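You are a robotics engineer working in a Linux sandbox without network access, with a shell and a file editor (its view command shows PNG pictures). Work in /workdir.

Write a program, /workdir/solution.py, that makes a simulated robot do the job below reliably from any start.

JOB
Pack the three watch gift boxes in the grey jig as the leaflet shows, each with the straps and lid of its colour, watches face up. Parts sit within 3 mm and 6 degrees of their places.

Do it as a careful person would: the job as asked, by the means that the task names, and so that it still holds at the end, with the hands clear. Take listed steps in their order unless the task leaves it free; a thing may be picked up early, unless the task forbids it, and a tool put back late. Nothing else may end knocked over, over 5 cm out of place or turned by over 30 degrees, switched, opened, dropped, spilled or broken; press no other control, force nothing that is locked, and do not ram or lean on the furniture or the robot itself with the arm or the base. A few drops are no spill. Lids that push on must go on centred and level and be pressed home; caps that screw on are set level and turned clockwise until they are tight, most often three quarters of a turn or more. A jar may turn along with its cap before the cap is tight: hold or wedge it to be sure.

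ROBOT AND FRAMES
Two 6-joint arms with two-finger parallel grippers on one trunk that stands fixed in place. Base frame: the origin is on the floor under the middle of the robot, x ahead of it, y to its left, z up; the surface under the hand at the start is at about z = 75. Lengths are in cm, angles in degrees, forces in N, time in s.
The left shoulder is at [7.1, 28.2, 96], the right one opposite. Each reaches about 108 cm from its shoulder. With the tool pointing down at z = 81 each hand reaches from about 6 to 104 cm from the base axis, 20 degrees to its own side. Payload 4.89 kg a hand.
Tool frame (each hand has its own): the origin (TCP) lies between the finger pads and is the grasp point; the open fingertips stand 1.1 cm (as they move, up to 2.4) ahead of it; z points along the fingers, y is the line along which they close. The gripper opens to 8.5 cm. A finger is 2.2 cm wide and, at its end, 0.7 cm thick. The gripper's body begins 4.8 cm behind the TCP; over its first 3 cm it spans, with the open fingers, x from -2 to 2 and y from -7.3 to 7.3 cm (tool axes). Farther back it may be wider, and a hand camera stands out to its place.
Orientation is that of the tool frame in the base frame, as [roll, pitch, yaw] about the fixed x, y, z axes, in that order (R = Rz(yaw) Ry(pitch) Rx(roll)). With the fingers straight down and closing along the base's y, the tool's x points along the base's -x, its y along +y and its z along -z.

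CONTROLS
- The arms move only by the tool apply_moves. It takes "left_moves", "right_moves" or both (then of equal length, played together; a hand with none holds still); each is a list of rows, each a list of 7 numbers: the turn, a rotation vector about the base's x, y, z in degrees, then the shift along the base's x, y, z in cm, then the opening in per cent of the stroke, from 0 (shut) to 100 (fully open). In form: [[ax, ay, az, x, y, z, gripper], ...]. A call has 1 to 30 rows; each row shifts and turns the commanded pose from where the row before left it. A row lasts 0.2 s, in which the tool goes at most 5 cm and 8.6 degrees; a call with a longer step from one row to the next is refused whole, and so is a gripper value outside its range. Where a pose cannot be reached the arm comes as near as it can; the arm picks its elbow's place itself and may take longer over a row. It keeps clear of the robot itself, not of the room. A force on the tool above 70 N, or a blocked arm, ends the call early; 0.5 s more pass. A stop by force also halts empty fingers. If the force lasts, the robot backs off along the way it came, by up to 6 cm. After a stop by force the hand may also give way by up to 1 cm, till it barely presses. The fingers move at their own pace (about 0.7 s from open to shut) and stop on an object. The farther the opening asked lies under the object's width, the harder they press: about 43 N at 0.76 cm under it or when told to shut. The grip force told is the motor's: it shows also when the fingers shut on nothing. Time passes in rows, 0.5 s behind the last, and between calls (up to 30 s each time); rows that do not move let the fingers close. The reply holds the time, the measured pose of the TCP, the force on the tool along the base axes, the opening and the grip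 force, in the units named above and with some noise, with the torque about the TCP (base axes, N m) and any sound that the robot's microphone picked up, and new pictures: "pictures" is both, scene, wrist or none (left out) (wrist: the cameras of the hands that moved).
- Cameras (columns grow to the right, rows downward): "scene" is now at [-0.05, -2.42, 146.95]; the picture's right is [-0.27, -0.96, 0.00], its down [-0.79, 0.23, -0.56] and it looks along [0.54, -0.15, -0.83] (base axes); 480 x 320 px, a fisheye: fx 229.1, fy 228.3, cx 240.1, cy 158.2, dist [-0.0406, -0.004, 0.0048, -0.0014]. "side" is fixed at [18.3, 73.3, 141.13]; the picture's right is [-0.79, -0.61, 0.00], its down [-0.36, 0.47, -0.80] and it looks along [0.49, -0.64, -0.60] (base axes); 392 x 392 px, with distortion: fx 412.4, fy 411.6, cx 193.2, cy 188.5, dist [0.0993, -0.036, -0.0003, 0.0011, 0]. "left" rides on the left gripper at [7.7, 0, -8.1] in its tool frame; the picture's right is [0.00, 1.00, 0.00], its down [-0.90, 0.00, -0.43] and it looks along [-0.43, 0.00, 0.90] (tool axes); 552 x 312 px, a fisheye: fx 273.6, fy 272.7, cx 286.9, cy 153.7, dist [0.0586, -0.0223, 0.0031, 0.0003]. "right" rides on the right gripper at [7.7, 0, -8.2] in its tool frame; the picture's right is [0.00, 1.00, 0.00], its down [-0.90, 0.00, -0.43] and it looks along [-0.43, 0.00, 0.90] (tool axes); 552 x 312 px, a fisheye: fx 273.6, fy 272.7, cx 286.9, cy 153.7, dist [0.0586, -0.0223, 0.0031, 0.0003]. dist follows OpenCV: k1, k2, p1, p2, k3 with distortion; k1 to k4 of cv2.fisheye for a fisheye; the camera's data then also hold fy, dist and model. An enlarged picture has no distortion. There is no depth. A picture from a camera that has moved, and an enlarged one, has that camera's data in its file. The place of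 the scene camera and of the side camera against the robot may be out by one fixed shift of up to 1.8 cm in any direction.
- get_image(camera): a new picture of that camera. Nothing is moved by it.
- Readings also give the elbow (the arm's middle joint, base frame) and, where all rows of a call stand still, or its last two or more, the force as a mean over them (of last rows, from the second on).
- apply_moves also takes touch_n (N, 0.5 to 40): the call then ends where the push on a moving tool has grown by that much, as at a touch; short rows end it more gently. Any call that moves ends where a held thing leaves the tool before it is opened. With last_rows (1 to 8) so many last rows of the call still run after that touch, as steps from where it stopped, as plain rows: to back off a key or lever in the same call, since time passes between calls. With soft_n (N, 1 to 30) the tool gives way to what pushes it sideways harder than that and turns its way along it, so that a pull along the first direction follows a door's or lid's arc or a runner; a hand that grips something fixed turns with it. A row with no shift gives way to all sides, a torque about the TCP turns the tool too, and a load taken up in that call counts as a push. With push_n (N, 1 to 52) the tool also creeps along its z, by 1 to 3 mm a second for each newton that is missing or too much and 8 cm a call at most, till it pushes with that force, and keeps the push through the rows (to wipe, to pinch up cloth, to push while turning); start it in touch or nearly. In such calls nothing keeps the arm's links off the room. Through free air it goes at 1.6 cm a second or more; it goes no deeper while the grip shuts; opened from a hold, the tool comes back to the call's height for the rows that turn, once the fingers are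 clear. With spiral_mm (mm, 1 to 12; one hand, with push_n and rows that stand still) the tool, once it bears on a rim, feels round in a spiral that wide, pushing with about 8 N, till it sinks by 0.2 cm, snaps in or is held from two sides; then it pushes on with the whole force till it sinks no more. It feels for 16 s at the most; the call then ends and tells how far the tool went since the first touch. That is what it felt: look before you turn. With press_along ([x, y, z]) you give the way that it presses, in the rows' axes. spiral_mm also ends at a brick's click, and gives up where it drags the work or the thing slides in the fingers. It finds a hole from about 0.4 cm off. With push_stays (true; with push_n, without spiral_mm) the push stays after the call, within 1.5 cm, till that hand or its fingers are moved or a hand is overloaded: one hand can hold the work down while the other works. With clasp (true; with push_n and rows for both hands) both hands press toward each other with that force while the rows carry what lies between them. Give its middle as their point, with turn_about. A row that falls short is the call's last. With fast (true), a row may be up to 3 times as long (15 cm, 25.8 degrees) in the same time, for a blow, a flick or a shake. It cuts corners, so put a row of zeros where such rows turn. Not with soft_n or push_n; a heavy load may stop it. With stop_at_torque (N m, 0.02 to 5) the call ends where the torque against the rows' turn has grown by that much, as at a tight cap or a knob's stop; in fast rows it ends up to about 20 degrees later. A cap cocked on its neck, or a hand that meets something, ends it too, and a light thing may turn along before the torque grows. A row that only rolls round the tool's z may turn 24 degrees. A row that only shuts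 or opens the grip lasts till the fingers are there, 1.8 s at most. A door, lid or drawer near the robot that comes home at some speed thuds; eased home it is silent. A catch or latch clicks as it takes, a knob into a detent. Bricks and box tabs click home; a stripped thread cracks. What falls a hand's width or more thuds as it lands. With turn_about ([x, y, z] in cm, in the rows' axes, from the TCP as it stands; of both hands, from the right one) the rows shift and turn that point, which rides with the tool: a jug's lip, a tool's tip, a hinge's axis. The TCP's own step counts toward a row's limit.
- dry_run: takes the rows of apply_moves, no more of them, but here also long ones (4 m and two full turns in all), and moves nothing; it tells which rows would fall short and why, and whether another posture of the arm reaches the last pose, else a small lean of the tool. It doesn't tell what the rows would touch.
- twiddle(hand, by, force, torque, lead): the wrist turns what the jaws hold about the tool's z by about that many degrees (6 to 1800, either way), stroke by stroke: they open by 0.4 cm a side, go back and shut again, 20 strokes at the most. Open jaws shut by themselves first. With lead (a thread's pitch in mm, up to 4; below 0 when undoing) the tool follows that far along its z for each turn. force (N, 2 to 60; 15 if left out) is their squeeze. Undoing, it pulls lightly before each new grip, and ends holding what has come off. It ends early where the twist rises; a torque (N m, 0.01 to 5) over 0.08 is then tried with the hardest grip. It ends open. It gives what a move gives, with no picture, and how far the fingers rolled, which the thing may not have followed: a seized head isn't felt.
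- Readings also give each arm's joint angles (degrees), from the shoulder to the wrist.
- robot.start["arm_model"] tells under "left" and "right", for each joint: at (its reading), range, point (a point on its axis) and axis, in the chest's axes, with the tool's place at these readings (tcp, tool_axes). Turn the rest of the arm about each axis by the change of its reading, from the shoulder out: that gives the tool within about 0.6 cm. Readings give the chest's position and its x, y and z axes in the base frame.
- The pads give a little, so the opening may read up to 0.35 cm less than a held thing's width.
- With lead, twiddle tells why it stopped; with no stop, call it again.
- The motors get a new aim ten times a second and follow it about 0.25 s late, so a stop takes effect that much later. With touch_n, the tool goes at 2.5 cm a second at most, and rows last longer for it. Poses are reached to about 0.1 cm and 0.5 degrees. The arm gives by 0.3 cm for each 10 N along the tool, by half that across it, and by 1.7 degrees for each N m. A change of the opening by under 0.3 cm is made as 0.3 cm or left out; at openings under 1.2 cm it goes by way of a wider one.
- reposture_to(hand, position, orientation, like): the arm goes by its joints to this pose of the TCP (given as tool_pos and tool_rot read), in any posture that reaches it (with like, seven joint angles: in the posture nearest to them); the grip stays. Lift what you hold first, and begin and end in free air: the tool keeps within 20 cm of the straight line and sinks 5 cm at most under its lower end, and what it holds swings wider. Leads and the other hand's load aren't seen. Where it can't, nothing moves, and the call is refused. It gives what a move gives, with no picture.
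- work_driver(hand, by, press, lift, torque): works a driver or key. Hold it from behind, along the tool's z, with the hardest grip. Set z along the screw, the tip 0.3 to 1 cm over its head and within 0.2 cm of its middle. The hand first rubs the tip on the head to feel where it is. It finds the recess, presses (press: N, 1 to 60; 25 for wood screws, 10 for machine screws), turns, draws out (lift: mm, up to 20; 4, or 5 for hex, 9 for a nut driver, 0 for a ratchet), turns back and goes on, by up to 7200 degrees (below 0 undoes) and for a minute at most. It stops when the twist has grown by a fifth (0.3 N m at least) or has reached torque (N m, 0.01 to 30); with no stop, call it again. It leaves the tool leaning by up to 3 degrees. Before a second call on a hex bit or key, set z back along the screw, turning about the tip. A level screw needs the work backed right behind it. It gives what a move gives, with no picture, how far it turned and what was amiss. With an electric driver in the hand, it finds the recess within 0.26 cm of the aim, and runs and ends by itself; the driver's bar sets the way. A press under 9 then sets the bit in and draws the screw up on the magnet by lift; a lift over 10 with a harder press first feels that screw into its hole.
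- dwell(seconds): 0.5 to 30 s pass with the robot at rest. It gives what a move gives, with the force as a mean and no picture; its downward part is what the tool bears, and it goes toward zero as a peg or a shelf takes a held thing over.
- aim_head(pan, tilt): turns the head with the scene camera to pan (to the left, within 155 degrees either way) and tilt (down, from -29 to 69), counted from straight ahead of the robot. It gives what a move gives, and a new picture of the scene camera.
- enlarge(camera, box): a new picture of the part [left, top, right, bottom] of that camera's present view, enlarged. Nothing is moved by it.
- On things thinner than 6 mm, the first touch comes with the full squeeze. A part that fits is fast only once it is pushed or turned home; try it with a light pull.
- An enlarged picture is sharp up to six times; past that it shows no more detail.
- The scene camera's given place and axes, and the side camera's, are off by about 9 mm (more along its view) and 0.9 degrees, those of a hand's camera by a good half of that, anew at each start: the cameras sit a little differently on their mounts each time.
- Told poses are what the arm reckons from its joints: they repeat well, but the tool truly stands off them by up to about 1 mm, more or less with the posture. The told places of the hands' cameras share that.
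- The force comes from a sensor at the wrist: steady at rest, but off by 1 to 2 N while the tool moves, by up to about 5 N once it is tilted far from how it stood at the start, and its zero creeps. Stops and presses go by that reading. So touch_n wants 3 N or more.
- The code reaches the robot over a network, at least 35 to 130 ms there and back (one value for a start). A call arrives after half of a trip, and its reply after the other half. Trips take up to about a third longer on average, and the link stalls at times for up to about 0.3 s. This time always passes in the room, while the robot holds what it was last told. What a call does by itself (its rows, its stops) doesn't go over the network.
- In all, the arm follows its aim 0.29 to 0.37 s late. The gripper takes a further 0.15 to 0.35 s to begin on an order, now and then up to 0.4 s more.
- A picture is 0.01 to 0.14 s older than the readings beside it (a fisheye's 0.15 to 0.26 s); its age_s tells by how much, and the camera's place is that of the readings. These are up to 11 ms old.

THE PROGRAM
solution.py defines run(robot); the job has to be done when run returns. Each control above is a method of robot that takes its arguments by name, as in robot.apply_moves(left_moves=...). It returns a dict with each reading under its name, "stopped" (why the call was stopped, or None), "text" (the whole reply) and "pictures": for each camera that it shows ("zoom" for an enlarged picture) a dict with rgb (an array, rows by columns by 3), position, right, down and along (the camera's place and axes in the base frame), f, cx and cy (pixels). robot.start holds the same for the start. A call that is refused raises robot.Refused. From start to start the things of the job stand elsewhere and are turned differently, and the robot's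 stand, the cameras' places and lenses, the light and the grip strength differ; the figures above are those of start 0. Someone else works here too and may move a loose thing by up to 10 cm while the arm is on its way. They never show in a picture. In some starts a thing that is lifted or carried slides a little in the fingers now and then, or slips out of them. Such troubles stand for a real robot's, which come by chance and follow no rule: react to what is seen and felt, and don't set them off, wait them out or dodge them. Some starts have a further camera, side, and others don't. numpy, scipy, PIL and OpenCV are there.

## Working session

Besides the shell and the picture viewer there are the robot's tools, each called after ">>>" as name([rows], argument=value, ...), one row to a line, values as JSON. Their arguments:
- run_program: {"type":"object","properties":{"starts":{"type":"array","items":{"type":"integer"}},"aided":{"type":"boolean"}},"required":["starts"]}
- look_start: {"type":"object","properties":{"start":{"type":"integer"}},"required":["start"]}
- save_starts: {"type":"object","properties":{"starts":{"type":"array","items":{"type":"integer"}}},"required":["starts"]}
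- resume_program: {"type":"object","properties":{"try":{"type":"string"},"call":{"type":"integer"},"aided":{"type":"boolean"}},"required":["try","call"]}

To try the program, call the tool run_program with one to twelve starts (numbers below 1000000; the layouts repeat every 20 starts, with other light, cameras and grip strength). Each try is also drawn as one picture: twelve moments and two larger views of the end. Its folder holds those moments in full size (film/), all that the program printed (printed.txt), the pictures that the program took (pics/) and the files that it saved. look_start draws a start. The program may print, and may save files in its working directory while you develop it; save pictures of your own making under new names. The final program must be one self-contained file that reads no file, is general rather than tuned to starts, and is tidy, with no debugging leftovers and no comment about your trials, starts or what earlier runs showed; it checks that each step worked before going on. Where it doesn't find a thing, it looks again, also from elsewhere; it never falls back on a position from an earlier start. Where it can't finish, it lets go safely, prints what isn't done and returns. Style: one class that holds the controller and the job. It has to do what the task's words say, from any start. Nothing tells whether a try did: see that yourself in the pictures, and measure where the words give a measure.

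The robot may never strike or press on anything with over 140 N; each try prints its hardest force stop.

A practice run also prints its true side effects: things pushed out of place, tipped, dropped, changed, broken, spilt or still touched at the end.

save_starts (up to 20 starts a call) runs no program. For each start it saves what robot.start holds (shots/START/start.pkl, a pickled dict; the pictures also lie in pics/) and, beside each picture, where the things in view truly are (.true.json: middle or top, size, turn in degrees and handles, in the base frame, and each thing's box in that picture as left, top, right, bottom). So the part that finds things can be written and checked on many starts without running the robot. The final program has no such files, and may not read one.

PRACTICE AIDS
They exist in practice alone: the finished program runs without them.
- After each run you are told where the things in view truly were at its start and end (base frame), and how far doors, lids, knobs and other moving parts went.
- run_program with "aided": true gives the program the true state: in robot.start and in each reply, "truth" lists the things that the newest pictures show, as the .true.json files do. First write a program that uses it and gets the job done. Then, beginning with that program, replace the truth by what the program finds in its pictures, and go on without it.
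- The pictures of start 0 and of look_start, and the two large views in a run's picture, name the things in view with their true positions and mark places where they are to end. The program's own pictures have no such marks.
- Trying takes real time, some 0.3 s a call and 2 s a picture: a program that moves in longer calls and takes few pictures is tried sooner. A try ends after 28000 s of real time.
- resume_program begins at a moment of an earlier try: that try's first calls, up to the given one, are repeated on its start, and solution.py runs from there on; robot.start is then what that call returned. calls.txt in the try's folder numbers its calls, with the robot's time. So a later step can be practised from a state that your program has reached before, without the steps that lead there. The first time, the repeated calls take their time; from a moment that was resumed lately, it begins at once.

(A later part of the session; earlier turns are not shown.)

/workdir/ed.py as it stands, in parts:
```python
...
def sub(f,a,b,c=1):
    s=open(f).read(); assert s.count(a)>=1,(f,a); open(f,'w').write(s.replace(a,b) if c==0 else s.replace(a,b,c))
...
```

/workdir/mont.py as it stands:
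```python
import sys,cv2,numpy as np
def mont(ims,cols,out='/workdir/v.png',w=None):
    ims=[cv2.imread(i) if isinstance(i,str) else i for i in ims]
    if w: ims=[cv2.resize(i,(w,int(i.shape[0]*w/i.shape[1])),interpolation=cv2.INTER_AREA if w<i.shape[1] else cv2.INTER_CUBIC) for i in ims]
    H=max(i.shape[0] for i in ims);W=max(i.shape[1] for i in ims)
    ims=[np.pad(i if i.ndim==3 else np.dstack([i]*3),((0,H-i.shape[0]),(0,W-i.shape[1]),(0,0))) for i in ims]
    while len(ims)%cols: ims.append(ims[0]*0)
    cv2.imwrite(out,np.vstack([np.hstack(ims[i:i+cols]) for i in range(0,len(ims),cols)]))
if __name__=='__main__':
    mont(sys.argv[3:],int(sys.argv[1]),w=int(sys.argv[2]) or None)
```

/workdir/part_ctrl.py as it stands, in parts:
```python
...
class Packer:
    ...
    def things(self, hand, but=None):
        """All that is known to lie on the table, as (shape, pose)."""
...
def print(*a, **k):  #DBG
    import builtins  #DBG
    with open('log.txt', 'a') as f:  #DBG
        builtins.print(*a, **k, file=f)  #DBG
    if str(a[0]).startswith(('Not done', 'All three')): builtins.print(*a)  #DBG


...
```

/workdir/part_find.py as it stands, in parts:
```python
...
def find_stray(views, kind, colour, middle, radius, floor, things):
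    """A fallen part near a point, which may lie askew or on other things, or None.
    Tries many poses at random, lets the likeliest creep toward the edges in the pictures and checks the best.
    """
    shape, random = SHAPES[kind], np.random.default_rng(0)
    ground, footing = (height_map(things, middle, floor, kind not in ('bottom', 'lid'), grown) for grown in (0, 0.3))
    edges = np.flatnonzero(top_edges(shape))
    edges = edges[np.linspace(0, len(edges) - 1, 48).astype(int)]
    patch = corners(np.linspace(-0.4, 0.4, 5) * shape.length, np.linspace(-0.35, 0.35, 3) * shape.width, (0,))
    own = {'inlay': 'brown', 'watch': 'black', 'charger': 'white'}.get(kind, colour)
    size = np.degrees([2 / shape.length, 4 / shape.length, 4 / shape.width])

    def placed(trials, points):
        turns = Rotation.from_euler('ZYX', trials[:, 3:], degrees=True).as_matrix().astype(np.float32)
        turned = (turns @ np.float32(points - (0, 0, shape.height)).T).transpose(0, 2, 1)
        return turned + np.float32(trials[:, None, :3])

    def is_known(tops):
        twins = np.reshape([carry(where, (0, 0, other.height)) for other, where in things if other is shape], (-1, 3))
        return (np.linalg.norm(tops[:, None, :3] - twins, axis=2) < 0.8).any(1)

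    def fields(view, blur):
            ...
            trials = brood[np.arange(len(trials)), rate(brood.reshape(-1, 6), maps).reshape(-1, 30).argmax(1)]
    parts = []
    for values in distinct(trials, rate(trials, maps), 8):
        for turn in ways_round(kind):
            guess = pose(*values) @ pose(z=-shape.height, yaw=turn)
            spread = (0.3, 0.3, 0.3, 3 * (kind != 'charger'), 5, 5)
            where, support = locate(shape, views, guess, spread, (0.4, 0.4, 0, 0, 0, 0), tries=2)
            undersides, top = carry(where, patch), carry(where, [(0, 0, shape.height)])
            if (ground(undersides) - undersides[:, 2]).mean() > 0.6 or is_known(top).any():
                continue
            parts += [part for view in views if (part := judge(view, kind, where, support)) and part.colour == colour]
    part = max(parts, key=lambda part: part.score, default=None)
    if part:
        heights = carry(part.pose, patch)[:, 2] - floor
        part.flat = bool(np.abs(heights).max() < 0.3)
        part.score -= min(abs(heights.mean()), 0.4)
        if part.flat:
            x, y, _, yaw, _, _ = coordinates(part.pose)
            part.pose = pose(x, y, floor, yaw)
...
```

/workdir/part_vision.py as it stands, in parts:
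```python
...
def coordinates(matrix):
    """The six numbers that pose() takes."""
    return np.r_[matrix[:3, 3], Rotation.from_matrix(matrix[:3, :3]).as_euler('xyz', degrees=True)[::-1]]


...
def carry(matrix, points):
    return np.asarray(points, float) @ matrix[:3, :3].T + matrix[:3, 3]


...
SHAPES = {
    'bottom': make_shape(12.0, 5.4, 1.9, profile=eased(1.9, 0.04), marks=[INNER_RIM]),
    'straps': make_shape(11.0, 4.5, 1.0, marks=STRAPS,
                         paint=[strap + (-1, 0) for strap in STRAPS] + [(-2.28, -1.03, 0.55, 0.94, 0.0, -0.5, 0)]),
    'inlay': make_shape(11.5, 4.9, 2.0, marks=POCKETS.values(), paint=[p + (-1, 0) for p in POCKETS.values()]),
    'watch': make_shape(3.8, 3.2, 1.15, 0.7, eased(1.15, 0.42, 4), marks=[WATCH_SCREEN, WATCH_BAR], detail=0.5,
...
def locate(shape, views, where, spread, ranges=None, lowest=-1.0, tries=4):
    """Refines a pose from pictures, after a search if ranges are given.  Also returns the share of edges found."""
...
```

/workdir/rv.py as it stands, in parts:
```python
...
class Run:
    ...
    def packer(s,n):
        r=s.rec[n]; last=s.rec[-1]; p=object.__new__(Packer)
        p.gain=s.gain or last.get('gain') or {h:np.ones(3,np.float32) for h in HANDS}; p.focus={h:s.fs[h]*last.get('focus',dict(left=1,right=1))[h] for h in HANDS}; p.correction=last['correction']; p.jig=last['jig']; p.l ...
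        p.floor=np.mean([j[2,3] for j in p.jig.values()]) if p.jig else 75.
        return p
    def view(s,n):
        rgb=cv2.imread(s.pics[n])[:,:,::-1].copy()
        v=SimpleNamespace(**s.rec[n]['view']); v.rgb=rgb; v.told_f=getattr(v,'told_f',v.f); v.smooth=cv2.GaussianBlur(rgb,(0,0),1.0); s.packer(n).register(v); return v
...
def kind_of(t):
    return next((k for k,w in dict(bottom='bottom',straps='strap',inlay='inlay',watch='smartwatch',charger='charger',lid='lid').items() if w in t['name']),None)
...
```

```bash
cd /workdir && cat rv.py t9.py sv.py ed.py build.py; ls runs | tail -30
```

```text
"""Loads the views of a debug run."""
import pickle,glob,sys,json,os
sys.path.insert(0,'/workdir')
import solution as S
from solution import *
from mont import mont
np.set_printoptions(suppress=True,linewidth=200,precision=2)
del print
class Run:
    gain=None
    def __init__(s,name):
        s.dir=glob.glob(f'/workdir/runs/{name}*')[0]; s.rec=[None]; s.fs={h:1 for h in HANDS}
        with open(s.dir+'/views.pkl','rb') as f:
            while True:
                try: s.rec.append(pickle.load(f))
                except EOFError: break
        for q in s.rec[1:]:
            for p in q['loose']+[q['held']]:
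                if p: p.shape=SHAPES[p.kind]
        s.pics=[None]+sorted(glob.glob(s.dir+'/pics/*_zoom.png'),key=lambda f:int(os.path.basename(f).split('_')[0]))
        s.start=int(s.dir.split('start')[-1].split('_')[0])
    def __len__(s): return min(len(s.rec),len(s.pics))
    def packer(s,n):
        r=s.rec[n]; last=s.rec[-1]; p=object.__new__(Packer)
        p.gain=s.gain or last.get('gain') or {h:np.ones(3,np.float32) for h in HANDS}; p.focus={h:s.fs[h]*last.get('focus',dict(left=1,right=1))[h] for h in HANDS}; p.correction=last['correction']; p.jig=last['jig']; p.leaflet=last['leaflet']; p.nests=r['nests']; p.held=r['held']; p.loose=r['loose']; p.active=r['view']['name']; p.refusals=[]; p.opening={h:r['view']['gap'] for h in HANDS}; vars(p).update(r.get('more',{}))
        p.floor=np.mean([j[2,3] for j in p.jig.values()]) if p.jig else 75.
        return p
    def view(s,n):
        rgb=cv2.imread(s.pics[n])[:,:,::-1].copy()
        v=SimpleNamespace(**s.rec[n]['view']); v.rgb=rgb; v.told_f=getattr(v,'told_f',v.f); v.smooth=cv2.GaussianBlur(rgb,(0,0),1.0); s.packer(n).register(v); return v
def show(v,g=1): 
    im=(255*(v.rgb[:,:,::-1]/255)**g).astype(np.uint8).copy()
    c,_=cv2.findContours((v.clear<128).astype(np.uint8),0,1);cv2.drawContours(im,c,-1,(0,255,255),1);return im
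def classes(v):
    col={'green':(0,90,0),'blue':(255,60,0),'pink':(180,100,255),'brown':(0,130,200),'white':(255,255,255),'black':(0,0,0)}
    Y,X=np.indices(v.rgb.shape[:2]); P=carry(v.camera,np.dstack([(X-v.centre[0])/v.f,(Y-v.centre[1])/v.f,X*0+1])*10); m=materials(v,P)
    return np.clip(sum(m[k][...,None]*np.array(c) for k,c in col.items()),0,255).astype(np.uint8)
def draw(im,v,shape,T,col=(0,0,255),k=1):
    s=carry(np.linalg.inv(T),v.camera[:3,3])-shape.points
    seen=((s*shape.above).sum(1)>0)!=((s*shape.below).sum(1)>0)
    for u in project(v,carry(T,shape.points[seen])):
        u=(u+.5)*k-.5
        if abs(u).max()<5000: cv2.circle(im,(int(round(u[0]*8)),int(round(u[1]*8))),8,col,-1,cv2.LINE_AA,3)
def tpose(t): return pose(*t['centre'][:2],t['centre'][2]-t['size'][2]/2,t['yaw']+90)
def rect(v,T,z,hx,hy,s=0.01,grid=.5):
    # top view in the part's frame: x up, y left
    X,Y=np.meshgrid(np.arange(hx,-hx,-s),np.arange(hy,-hy,-s),indexing='ij')
    im=sample(v.rgb,project(v,carry(T,np.stack([X,Y,X*0+z],-1))))[:,:,::-1]
    im=(255*(im/255)**.6).astype(np.uint8).copy()
    if grid:
        for x in np.arange(-np.floor(hx),hx,grid):
            r=int(round((hx-x)/s)); im[min(r,len(im)-1),::5]=(0,0,255); cv2.putText(im,'%g'%x,(0,r),0,.4,(0,255,255))
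        for y in np.arange(-np.floor(hy),hy,grid):
            k=int(round((hy-y)/s)); im[::5,min(k,im.shape[1]-1)]=(0,0,255); cv2.putText(im,'%g'%y,(k,10),0,.4,(0,255,255))
    return im
def recal(r,fs=0):
    last=r.rec[-1]
    for first in (13,19):
        views=[r.view(n) for n in range(first,first+6)]; hand=views[0].name; jig=last['jig'][hand]; c0=last['correction'][hand]
        scene=lambda p:[(SimpleNamespace(**{**vars(v),'camera':v.told@c0@pose(*p[:6]),'f':v.f*(1+p[9]/100)}),jig@pose(p[6],p[7],0,p[8])) for v in views]
        p,s=fit_edges(JIG,scene,np.zeros(10),np.r_[np.ones(9),fs],(0.08,0.05,0.04,0.03))
        r.fs[hand]=1+p[9]/100; last['correction'][hand]=c0@pose(*p[:6]); last['jig'][hand]=jig@pose(p[6],p[7],0,p[8])
    return r
def kind_of(t):
    return next((k for k,w in dict(bottom='bottom',straps='strap',inlay='inlay',watch='smartwatch',charger='charger',lid='lid').items() if w in t['name']),None)
def true_pose(r,n,t):
    """truth in the arm's frame"""
    j=r.rec[-1]['jig'][r.rec[n]['view']['name']]
    d=j[:3,3]-np.r_[np.round(j[:2,3]/2.5)*2.5,75]
    k=kind_of(t); T=tpose(t); T[2,3]=t['foot_top_z'][0]
    return pose(*d)@T
"""t9.py RUN...: replays the stray searches of aided runs (first triple after each drop) and compares with the truth"""
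from rv import *
import re,time
def one(job):
    name,ns,kind,colour,middle=job
    r=Run(name); p=r.packer(ns[0]); views=[r.view(n) for n in ns]; t0=time.time(); out=[]
    T=[t for n in ns for t in r.rec[n]['truth'] or [] if kind_of(t)==kind and (colour is None or colour in t['name'])]
    q=find_stray(views,kind,colour,middle,10,p.floor,p.things(views[0].name))
    if q:
        c=carry(q.pose,(0,0,q.shape.height/2)); t=min(T,key=lambda t:np.linalg.norm(c-t['centre']),default=None)
        out.append('d%.1f tilt%s s%.2f/%.2f'%(np.linalg.norm(c-t['centre']) if t else 99,t and t['tilt'],q.support,q.score))
    return '%s v%d %s: %s'%(name[-3:],ns[0],kind,'; '.join(out))
if __name__=='__main__':
    jobs=[]
    for d in sorted(glob.glob('runs/'+sys.argv[1]+'*')):
        fresh=False
        for l in open(d+'/log.txt'):
            m=re.search(r'(bottom|straps|inlay|watch|charger|lid) (\w+) ([\d.]+)$',l)
            if m: kind,colour=m[1],m[2] if m[1] in COLOURED else None
            if 'DROP' in l or 'left the tool' in l: fresh=True
            m=re.search(r'\[v(\d+)\] +\[v(\d+)\] +\[v(\d+)\] +stray upright.*\[ *([-\d.]+) +([-\d.]+) *\]$',l)
            if m and (fresh or m[1] in sys.argv[2:] or 'all' in sys.argv) and (kind in sys.argv or not set(sys.argv)&set(STEPS)): jobs.append((d[5:],[int(m[k]) for k in (1,2,3)],kind,colour,np.array([float(m[4]),float(m[5])]))); fresh=False
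    from multiprocessing import Pool
    cv2.setNumThreads(1)
    with Pool(2) as P:
        for s in P.imap(one,jobs): print(s)
"""sv.py RUN n n n ...: montage of views with held/loose outlines"""
from rv import *
r=Run(sys.argv[1]); ims=[]; plain='-p' in sys.argv
for n in [int(a) for a in sys.argv[2:] if a[0]!='-']:
    v=r.view(n); p=r.packer(n); im=show(v,.75)
    if not plain:
        if p.held: draw(im,v,p.held.shape,v.hand@pose(*getattr(p.held,'bias',(0,0,0)))@p.held.grip)
        for q in p.loose: draw(im,v,q.shape,q.pose,(255,255,0))
    cv2.putText(im,str(n),(8,24),0,.8,(0,0,255),2); ims.append(im)
w=min(len(ims),4 if len(ims) in(4,7,8) or len(ims)>9 else 3)
while len(ims)%w: ims.append(ims[0]*0)
M=np.vstack([np.hstack(ims[i:i+w]) for i in range(0,len(ims),w)])
s=min(1,1500/M.shape[1]); cv2.imwrite('v.png',cv2.resize(M,None,fx=s,fy=s,interpolation=cv2.INTER_AREA))
V,F,C='part_vision.py','part_find.py','part_ctrl.py'
def sub(f,a,b,c=1):
    s=open(f).read(); assert s.count(a)>=1,(f,a); open(f,'w').write(s.replace(a,b) if c==0 else s.replace(a,b,c))
def between(f,a,b,new):
    """replace from the start of a up to (not including) b"""
    s=open(f).read(); i=s.index(a); j=s.index(b,i+len(a)) if b else len(s); open(f,'w').write(s[:i]+new+s[j:])
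import sys
s=''.join(open(f'/workdir/part_{n}.py').read() for n in('vision','find','ctrl'))
if 'dbg' not in sys.argv:
    s='\n'.join(l for l in s.split('\n') if '#DBG' not in l)
    while '\n\n\n\n' in s: s=s.replace('\n\n\n\n','\n\n\n')
for a in sys.argv[1:]:
    if a.endswith('.py'): s=s[:s.index('def run(robot):')]+open(a).read()+'\n\n'+s[s.index('def run(robot):'):]
open('/workdir/solution.py','w').write(s); compile(s,'solution.py','exec')
026_start318
026_start319
027_start318
027_start319
027_start326
027_start327
027_start328
027_start329
028_start330
028_start331
028_start332
028_start333
028_start334
028_start335
029_start336
029_start337
029_start338
029_start339
029_start340
029_start341
030_start342
030_start343
030_start344
030_start345
030_start346
030_start347
031_start330
031_start335
031_start341
031_start343
```

```bash
cd /workdir && export OMP_NUM_THREADS=1 && grep -n "v17[0-9]\]\|v16[6-9]\]\|v20[6-9]\]\|v21[0-2]\]" runs/031_start341/log.txt | cut -c1-260; echo; grep -n "v29[0-9]\]\|v30[0-9]\]" runs/031_start335/log.txt | cut -c1-260; python3 sv.py 031_start335 294 295 296 297 298 299 300 301 302 303 304 305 -p
```

```text
231:   [v163]   [v164]   [v165]   [v166]   level [-0.04  0.    0.17  0.13  0.67 -0.26] 0.66 free [-0.05 -0.    0.18  0.1   0.84 -0.36] 0.66
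235:   [v167]   level [-0.07  0.    0.02  0.1   0.06  0.09] 0.87 free [-0.07  0.    0.02  0.1   0.06  0.18] 0.87
238:   [v168]   seen right [ 41.71 -14.21  75.06  48.57] 0.78 0.95 grasp [ 0. -0.  0.] 4.3 -0.3
239:   [v169]   grip 3.27 18.0 [0.1, 0.6, 1.2] bias 0.03
240:   [v170]   first [ 0.05 -0.02 -0.02  0.27 -0.19 -0.  ] 0.74 or [ 0.05 -0.02 -0.02  0.26 -0.25 -0.02] 0.74 18.8
243:   [v171]   [v172]   [v173]   stray upright ([64.7, 0.1, 79.4, -4.3, -13.4, 2.3], 0.41, 0.23, False) [55.5 -9.5]
245:   [v174]   seen right [ 64.62   0.11  79.22   0.43 -10.09   3.18] 0.41 1.23 grasp [-0.  0.  0.] 4.3 5.1
246:   [v175]   moved [-0.42 -0.08 -0.01 -2.17] 0.48
247:   [v176]   seen right [64.71  0.02 79.13 -0.12 -7.5   1.9 ] 0.41 1.23 grasp [ 0.  0. 12.] 4.3 8.4
248:   [v177]   grip 2.85 0.0 [-0.6, 0.9, 1.3] bias -0.0
250:   [v178]   seen right [64.95  0.12 79.12 -1.04 -8.38  3.41] 0.41 1.23 grasp [-0. -0. -6.] 4.3 7.6
251:   [v179]   moved [-0.45 -0.09 -0.14  1.1 ] 0.49
281:   [v204]   [v205]   [v206]   [v207]   level [ 0.14  0.12  0.09  0.08 -0.07 -0.03] 0.31 free [ 0.14  0.13  0.09  0.27 -0.35  0.72] 0.31
283:   [v208]   [v209]   [v210]   stray upright ([64.9, -9.5, 79.8, -1.1, 2.7, -7.7], 0.56, 0.35, False) [64.8  0.1]
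285:   [v211]   [v212]   [v213]   [v214]   level [ 0.08 -0.08 -0.07 -0.05 -0.46  0.28] 0.58 free [ 0.04 -0.07  0.01  0.13 -0.14  0.79] 0.56

382:   [v290]   first [ 0.01 -0.01  0.   -0.    0.   -0.  ] 0.75 or [-0.1  -0.02  0.11 -0.    1.53 -0.33] 0.79 17.6
385:   [v291]   [v292]   [v293]   stray upright ([50.2, -20.7, 75.0, -45.1, 0.0, 0.0], 0.51, np.float64(0.48), True) [ 54.6 -19.5]
387:   [v294]   seen right [ 50.12 -20.68  74.98  -0.  ] 0.6 0.6 grasp [0. 0. 0.] 3.9 -0.8
388:   [v295]   grip 2.76 17.8 [0.9, -0.8, 0.8] bias 0.0
389:   [v296]   first [-0.05 -0.02 -0.    0.    0.    0.  ] 0.45 or [-0.14 -0.02  0.1  -0.    1.58  0.4 ] 0.48 18.1
391:   [v297]   held [ 0.  0.  0. -0.  0. -0.] 0.4 or [ 0.16  0.02 -0.17 -0.   -5.36  0.5 ] 0.41 18.3
392:   [v298]   base [-0.   -0.02  0.02] 0.72 0.3
394:   [v299]   held [ 0.  0.  0.  0.  0. -0.] 0.45 or [-0.1  -0.    0.12  0.    1.59  0.43] 0.48 17.8
395:   [v300]   [v301]   [v302]   [v303]   level [ 0.08  0.03 -0.06 -0.   -0.07 -0.02] 0.46 free [ 0.08  0.03 -0.06 -0.   -0.18 -0.03] 0.46
397:   [v304]   [v305]   [v306]   [v307]   level [ 0.12  0.06 -0.13  0.   -0.36  0.15] 0.48 free [ 0.12  0.07 -0.13 -0.   -0.55  0.18] 0.48
399:   [v308]   [v309]   [v310]   stray upright None [ 59.5 -19.5]
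```

View /workdir/v.png

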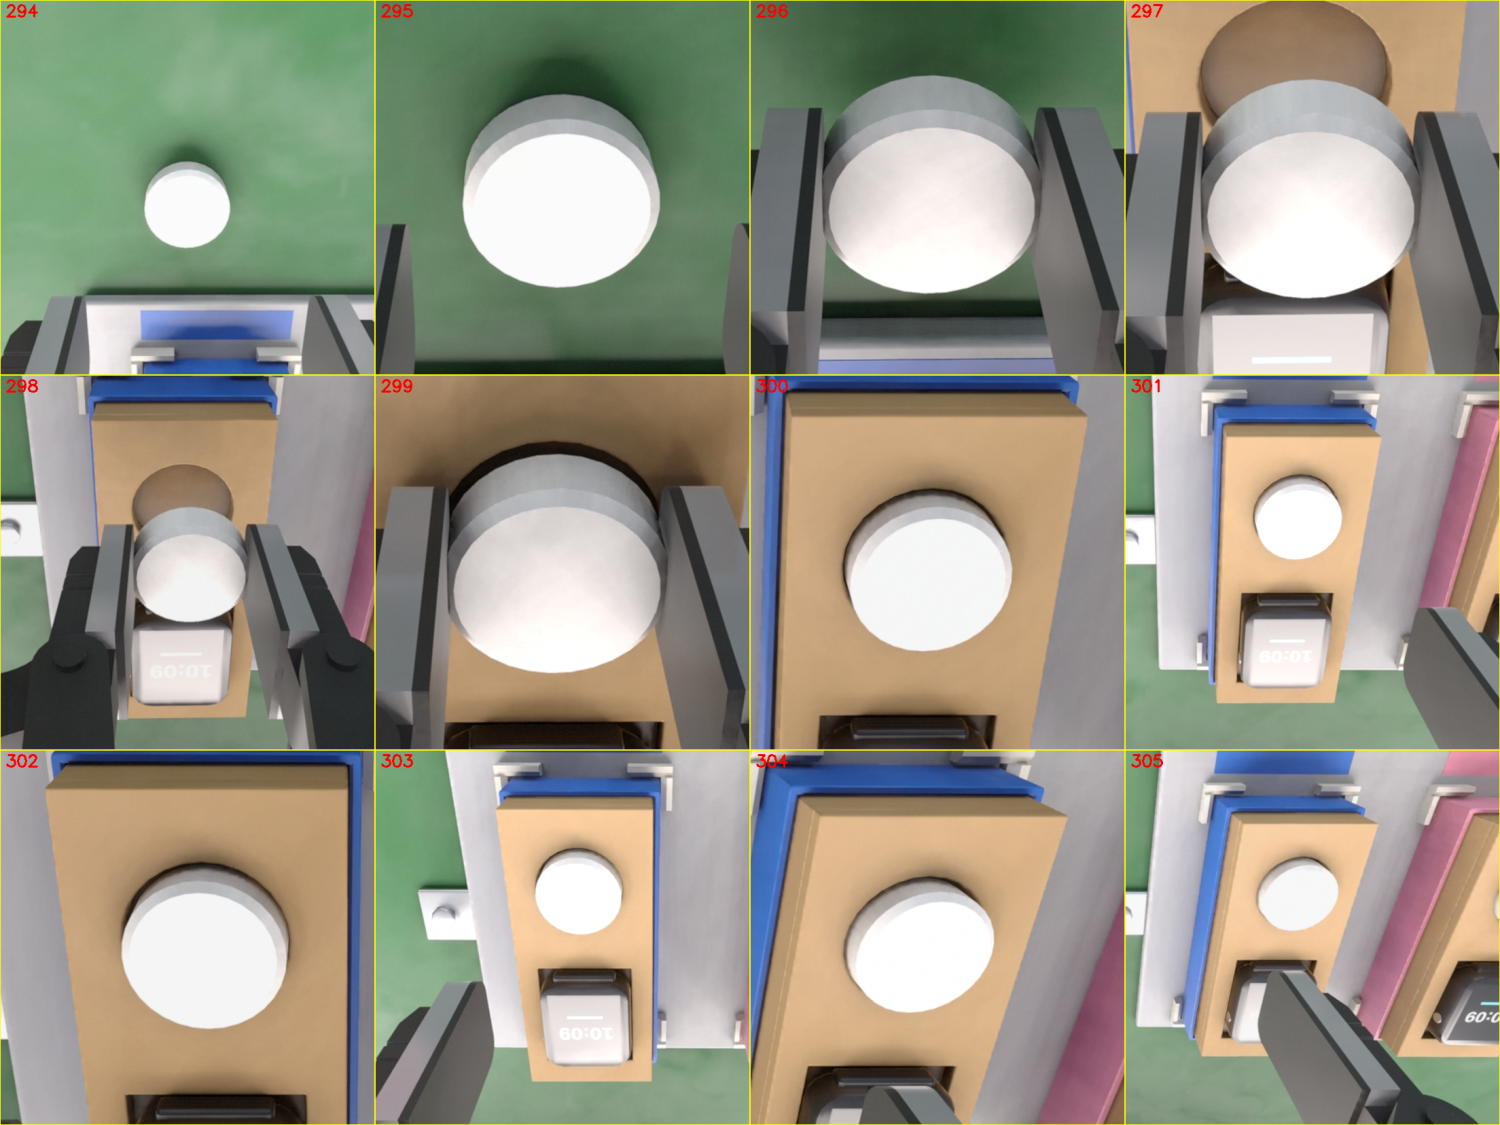

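```bash
cd /workdir && export OMP_NUM_THREADS=1 && sed -n 238,290p runs/031_start341/log.txt | cut -c1-220; python3 sv.py 031_start341 171 172 173 208 209 210 -p; cat > /tmp/a.py <<'E'
from rv import *
r=Run('031_start341')
for n in (171,172,173,208,209,210):
    print(n,[(t['name'],np.round(t['centre'],1).tolist(),t['tilt']) for t in r.rec[n]['truth'] or [] if kind_of(t)=='watch'])
E
cp /tmp/a.py a_tmp.py; python3 a_tmp.py
```

```text
   [v168]   seen right [ 41.71 -14.21  75.06  48.57] 0.78 0.95 grasp [ 0. -0.  0.] 4.3 -0.3
   [v169]   grip 3.27 18.0 [0.1, 0.6, 1.2] bias 0.03
   [v170]   first [ 0.05 -0.02 -0.02  0.27 -0.19 -0.  ] 0.74 or [ 0.05 -0.02 -0.02  0.26 -0.25 -0.02] 0.74 18.8
   route [[-10.0, -10.0]]
   DROP stray ('watch', 'blue') [54.  -9.5 83. ]
   [v171]   [v172]   [v173]   stray upright ([64.7, 0.1, 79.4, -4.3, -13.4, 2.3], 0.41, 0.23, False) [55.5 -9.5]
watch blue 850.0
   [v174]   seen right [ 64.62   0.11  79.22   0.43 -10.09   3.18] 0.41 1.23 grasp [-0.  0.  0.] 4.3 5.1
   [v175]   moved [-0.42 -0.08 -0.01 -2.17] 0.48
   [v176]   seen right [64.71  0.02 79.13 -0.12 -7.5   1.9 ] 0.41 1.23 grasp [ 0.  0. 12.] 4.3 8.4
   [v177]   grip 2.85 0.0 [-0.6, 0.9, 1.3] bias -0.0
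   refused [ 0.04 -0.04  0.07  0.22  0.11 -0.  ]
   [v178]   seen right [64.95  0.12 79.12 -1.04 -8.38  3.41] 0.41 1.23 grasp [-0. -0. -6.] 4.3 7.6
   [v179]   moved [-0.45 -0.09 -0.14  1.1 ] 0.49
   [v180]   seen right [64.68  0.07 79.02  0.1  -4.21  1.56] 0.41 1.23 grasp [ -0. -90.   0.] 5.3 11.4
watch blue 879.5
   [v181]   seen left [64.74  0.15 78.91  0.69 -3.31  1.51] 0.41 0.73 grasp [  0. -90.   0.] 5.3 8.3
   [v182]   seen left [64.91  0.17 78.82  0.83 -1.3  -0.91] 0.41 0.73 grasp [  0. -90.   0.] 5.3 8.5
   [v183]   grip 4.23 18.4 [0.0, -0.8, 3.5] bias 0.0
   [v184]   first [0.06 0.02 0.03 0.11 0.03 0.01] 0.57 or [ 0.01 -0.14 -0.37 -0.1   0.36  2.57] 0.63 18.0
   route [[10.0, 0.0], [10.0, -10.0]]
   [v185]   held [-0.   -0.02 -0.02  0.04  0.01 -0.03] 0.56 or [-0.06 -0.18 -0.41 -0.21  0.49  2.17] 0.65 17.4
   [v186]   base [-0.04 -0.   -0.05] 0.7 0.3
   down [ 0.04  0.08  0.87  0.23 -0.12  0.07] short 0.29 True [0.1, -1.1, 2.7] 18.0
   route []
   [v187]   held [-0.   -0.02 -0.01 -0.08  0.   -0.1 ] 0.54 or [-0.05 -0.28 -0.32 -0.42  0.6  -2.34] 0.62 17.6
   [v188]   base [-0.02  0.01  0.02] 0.68 0.3
   down [ 0.07  0.01  0.82  0.13 -0.53  0.46] short 0.28 True [0.6, -0.3, 1.8] 18.3
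   route []
   [v189]   held [-0.   -0.01 -0.01 -0.13  0.   -0.15] 0.52 or [-0.05 -0.27 -0.31 -0.4   0.51 -2.53] 0.61 17.7
   [v190]   base [0.04 0.06 0.12] 0.68 0.3
   down [-0.01  0.06  0.4  -0.02  0.02  0.36] short 0.27 False [0.3, -0.2, 2.8] 18.4
   [v191]   held [-0.    0.01 -0.   -0.01  0.01 -0.1 ] 0.59 or [-0.02 -0.02 -0.03 -0.44  0.84 -0.4 ] 0.61 18.4
   [v192]   [v193]   [v194]   [v195]   level [ 0.12 -0.19 -0.05 -0.43 -0.41 -0.09] 0.61 free [ 0.1  -0.19 -0.02 -0.52 -0.24 -0.27] 0.59
   inspect [ 0.12 -0.19 -0.05 -0.43 -0.41 -0.09] 0.61 0.93
   base [ 0.05 -0.1  -0.39] 0.67 1.0
   recheck watch black
   [v196]   [v197]   [v198]   [v199]   level [-0.03  0.04  0.04  0.11 -0.28 -0.7 ] 0.63 free [-0.03  0.03  0.04 -0.04 -0.39 -1.49] 0.63
   inspect [-0.03  0.04  0.04  0.11 -0.28 -0.7 ] 0.63 0.93
   base [-0.    0.02 -0.02] 0.71 1.0
   recheck watch pink
   [v200]   [v201]   [v202]   [v203]   level [0.18 0.02 0.05 0.06 0.03 0.38] 0.29 free [ 0.34 -0.06 -0.21  0.46 -0.67  1.43] 0.31
   inspect [0.18 0.02 0.05 0.06 0.03 0.38] 0.29 None
   [v204]   [v205]   [v206]   [v207]   level [ 0.14  0.12  0.09  0.08 -0.07 -0.03] 0.31 free [ 0.14  0.13  0.09  0.27 -0.35  0.72] 0.31
   inspect [ 0.14  0.12  0.09  0.08 -0.07 -0.03] 0.31 None
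   [v208]   [v209]   [v210]   stray upright ([64.9, -9.5, 79.8, -1.1, 2.7, -7.7], 0.56, 0.35, False) [64.8  0.1]
   recheck watch blue
   [v211]   [v212]   [v213]   [v214]   level [ 0.08 -0.08 -0.07 -0.05 -0.46  0.28] 0.58 free [ 0.04 -0.07  0.01  0.13 -0.14  0.79] 0.56
   inspect [ 0.08 -0.08 -0.07 -0.05 -0.46  0.28] 0.58 0.94
   base [ 0.   -0.    0.01] 0.58 1.0
watch pink 976.2
   [v215]   seen right [64.69 -9.49 79.74 -0.65  2.81 -8.35] 0.56 1.35 grasp [0. 0. 0.] 4.3 2.3
   [v216]   grip 2.85 0.1 [-0.1, 0.9, 0.6] bias -0.0
171 []
172 []
173 []
208 []
209 []
210 []
```

View /workdir/v.png

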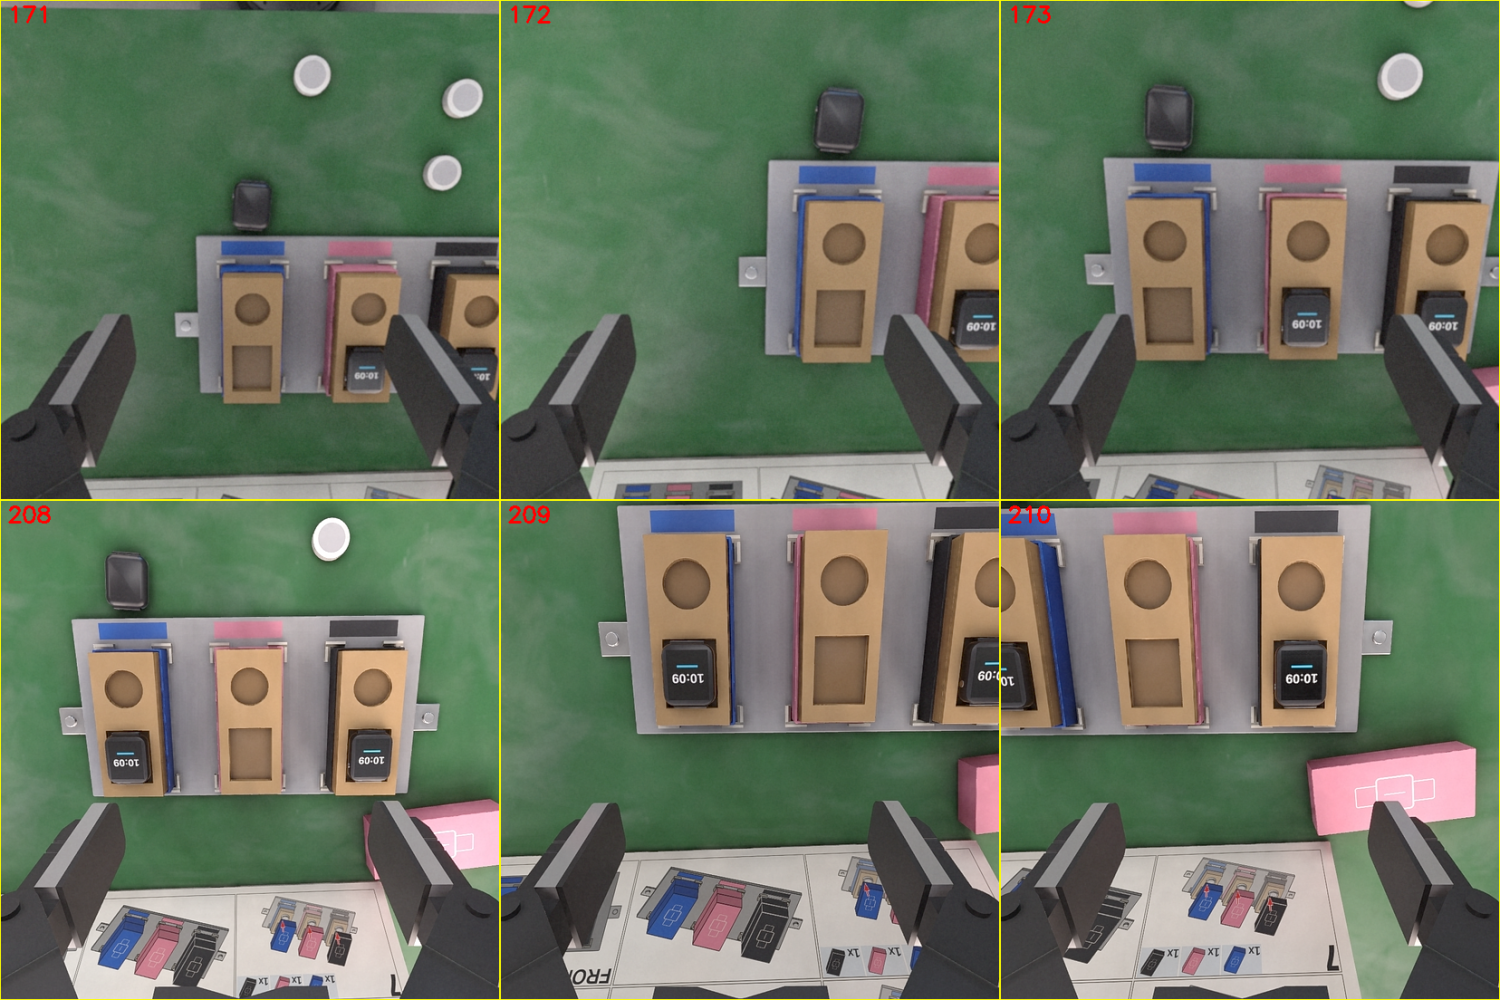

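```bash
cd /workdir; ls -d good*; cat drops.py; for d in runs/0[12][0-9]_* runs/030*; do n=$(grep -c "left the tool" $d/log.txt 2>/dev/null); echo -n "$(basename $d | sed s/_start/:/)=$n "; done
```

```text
good022
good027
good029
good030
# practice harness: lets go of each part once somewhere on its way
_aim, _travel = Packer.aim, Packer.travel
DROPPED = set()
def aim(self, hand, nest):
    key = (self.held.kind, nest.colour)
    rng = np.random.default_rng(int(self.reading['t'] * 10))
    if key in DROPPED or rng.random() < 0.35:
        DROPPED.add(key)
        return _aim(self, hand, nest)
    DROPPED.add(key)
    legs, start = [], self.where(hand)
    def record(h, goal):
        legs.append(goal); return True
    self.travel, self.measure_grip = record, lambda h: False
    _aim(self, hand, nest)
    del self.travel, self.measure_grip
    stops = [unwound(hand, p) for p in [start] + legs]
    lengths = np.array([np.linalg.norm((b - a)[:2]) + 1e-3 for a, b in zip(stops, stops[1:])])
    total = lengths.sum()
    s = total - rng.uniform(0, min(total, 22))
    k = int(np.searchsorted(np.cumsum(lengths), s))
    for goal in legs[:k]:
        self.travel(hand, goal)
    a, b, L = stops[k].copy(), stops[k + 1].copy(), lengths[k]
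    a[2] = b[2] = max(a[2], b[2], self.travel_height(hand, [pose(*v) for v in np.linspace(a, b, 20)]))
    t = (s - lengths[:k].sum()) / L
    at = lambda u: drawn_in(hand, pose(*(a + np.clip(u, 0, 1) * (b - a))))
    self.travel(hand, at(t - 2.5 / L))
    self.opening[hand] = self.held.width + 1.2
    self.move(hand, [at(t + 5 / L)], speed=3.5, rest=2)
    print('   DROP stray', key, at(t)[:3, 3].round(1))
    return False
Packer.aim = aim
010:1=0 011:3=0 011:5=0 013:104=0 013:106=0 013:107=0 013:108=0 013:110=0 013:112=0 014:109=0 014:3=0 014:5=0 015:109= 016:109=0 016:110=0 016:3=0 016:5=1 017:110=0 018:1=0 018:2=0 019:1=0 019:2=0 020:206=0 020:207=3 020:208=2 020:211=1 020:212=1 020:213=1 021:208=2 021:211=1 022:300=0 022:301=1 022:302=0 022:303=0 022:304=0 022:305=0 023:306=1 023:309=3 023:310=0 023:314=0 024:314=0 025:315=3 025:317=1 026:316=2 026:318=1 026:319=1 027:318=1 027:319=1 027:326=0 027:327=0 027:328=1 027:329=0 028:330=1 028:331=1 028:332=0 028:333=2 028:334=1 028:335=2 029:336=1 029:337=0 029:338=1 029:339=2 029:340=0 029:341=0 030:342=1 030:343=1 030:344=2 030:345=0 030:346=0 030:347=0 
```

```bash
cd /workdir && export OMP_NUM_THREADS=1 && python3 - <<'E'
from ed import *
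sub(F,"""    size = np.degrees([2 / shape.length, 4 / shape.length, 4 / shape.width])
""","""    size = np.degrees([2 / shape.length, 4 / shape.length, 4 / shape.width])
    twins = [where for other, where in things if other is shape]
""")
sub(F,"""        twins = np.reshape([carry(where, (0, 0, other.height)) for other, where in things if other is shape], (-1, 3))
        return (np.linalg.norm(tops[:, None, :3] - twins, axis=2) < 0.8).any(1)
""","""        known = np.reshape([carry(twin, (0, 0, shape.height)) for twin in twins], (-1, 3))
        return (np.linalg.norm(tops[:, None, :3] - known, axis=2) < 0.8).any(1)

    def is_ghost(where, support):
        \"\"\"Whether this pose would hide a known part of the same kind that the pictures bear out as well.\"\"\"
        return any(np.hypot(*(where - twin)[:2, 3]) < 1.5 and locate(shape, views, twin, (0.1,) * 6)[1] > 0.9 * support
                   for twin in twins)
""")
sub(F,"""is_known(top).any():
                continue
""","""is_known(top).any() or is_ghost(where, support):
                continue
""")
E
python3 build.py dbg; awk 'length>120 && !/#DBG/' part_*.py
cat > a_tmp.py <<'E'
from rv import *
r=Run('031_start341')
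for ns,mid in (((171,172,173),(55.5,-9.5)),((208,209,210),(64.8,0.1))):
    p=r.packer(ns[0]); views=[r.view(n) for n in ns]; th=p.things(views[0].name)
    print([(coordinates(w)[:3].round(1).tolist(),round(locate(s,views,w,(0.1,)*6)[1],2)) for s,w in th if s is SHAPES['watch']])
    q=find_stray(views,'watch',None,np.array(mid),10,p.floor,th)
    print(q and (coordinates(q.pose),q.support,q.score))
E
python3 a_tmp.py
```

```text
[([65.0, 9.6, 78.4], 0.37), ([64.9, 0.1, 78.4], 0.45)]
None
[([65.0, 9.5, 78.4], 0.65), ([65.0, -9.7, 78.4], 0.67)]
None
```

```bash
cd /workdir && export OMP_NUM_THREADS=1 && time timeout 570 python3 t9.py 031 2>&1 | cut -c1-80 | awk '{printf "%s | ", $0} NR%3==0{print ""}'
```

```text
330 v34 bottom: d0.1 tilt16 s0.70/1.00 | 330 v48 bottom: d0.1 tilt0 s0.65/0.95 | 330 v63 straps: d0.1 tilt17 s0.89/1.39 | 
330 v69 straps: d0.1 tilt10 s0.85/1.36 | 330 v85 straps: d0.2 tilt18 s0.55/1.08 | 330 v101 straps: d0.0 tilt0 s0.89/1.73 | 
330 v124 inlay: d0.2 tilt19 s0.84/1.35 | 330 v140 inlay: d0.1 tilt16 s0.94/1.48 | 330 v162 watch: d0.1 tilt10 s0.70/1.26 | 
330 v196 watch: d0.1 tilt0 s0.72/1.27 | 330 v228 charger: d0.1 tilt0 s0.55/1.09 | 330 v264 charger: d0.1 tilt0 s0.55/1.07 | 
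330 v311 lid:  | 330 v373 lid: d99.0 tiltNone s0.76/1.25 | 335 v28 bottom: d0.1 tilt16 s0.63/0.92 | 
335 v41 bottom: d0.1 tilt9 s0.65/0.94 | 335 v55 bottom: d0.0 tilt13 s0.65/0.95 | 335 v70 straps: d0.1 tilt13 s0.87/1.39 | 
335 v86 straps: d0.1 tilt17 s0.82/1.35 | 335 v109 inlay: d0.1 tilt17 s0.88/1.40 | 335 v125 inlay: d0.1 tilt17 s0.87/1.34 | 
335 v148 watch: d0.1 tilt0 s0.79/1.40 | 335 v170 watch: d0.1 tilt0 s0.72/1.33 | 335 v195 watch: d0.1 tilt0 s0.71/1.70 | 
335 v223 charger: d0.1 tilt0 s0.54/1.03 | 335 v255 charger: d6.4 tilt0 s0.58/1.13 | 335 v291 charger: d0.0 tilt180 s0.51/1.00 | 
335 v370 lid: d0.1 tilt15 s0.85/1.38 | 335 v398 lid: d0.1 tilt23 s0.58/0.87 | 341 v49 straps: d0.1 tilt17 s0.84/1.37 | 
341 v65 straps: d0.2 tilt3 s0.90/1.66 | 341 v88 inlay: d0.2 tilt14 s0.72/1.22 | 341 v104 inlay: d0.1 tilt17 s0.83/1.34 | 
341 v120 inlay: d0.2 tilt0 s0.83/1.63 | 341 v146 watch: d0.2 tilt0 s0.79/1.35 | 341 v171 watch:  | 
341 v371 charger: d99.0 tiltNone s0.89/1.80 | 341 v417 lid: d99.0 tiltNone s0.85/1.38 | 343 v28 bottom: d0.1 tilt7 s0.73/1.03 | 
343 v41 bottom: d0.0 tilt0 s0.67/0.97 | 343 v75 straps: d0.1 tilt15 s0.87/1.39 | 343 v93 inlay: d0.1 tilt33 s0.84/1.36 | 
343 v109 inlay: d0.1 tilt25 s0.83/1.39 | 343 v125 inlay: d0.0 tilt3 s0.91/1.52 | 343 v141 watch: d0.1 tilt0 s0.70/1.58 | 
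343 v183 charger: d0.0 tilt0 s0.85/1.78 | 343 v215 charger: d0.1 tilt0 s0.78/1.75 | 343 v251 charger: d24.6 tilt0 s0.56/1.08 | 
343 v291 lid: d0.1 tilt22 s0.73/1.27 | 343 v323 lid: d0.1 tilt28 s0.86/1.37 | 
real	2m59.435s
user	5m42.775s
sys	0m10.529s
```

```bash
cd /workdir && python3 build.py && mkdir -p good032 && cp part_*.py solution.py good032/ && wc -l solution.py && awk 'length>120' solution.py | wc -l; grep -n "DBG\|open(\|pickle\|truth\|print(" solution.py; python3 -m pyflakes solution.py 2>&1 | head; md5sum solution.py
```

```text
1713 solution.py
0
1700:            print('Not done:', trouble)
1705:            print('Not done: the %s of the %s box' % (kind, nest.colour))
1707:            print('All three boxes are packed.')
python3.13: No module named pyflakes
49bac28b69524179580db12bf7d6ab9f  solution.py
```

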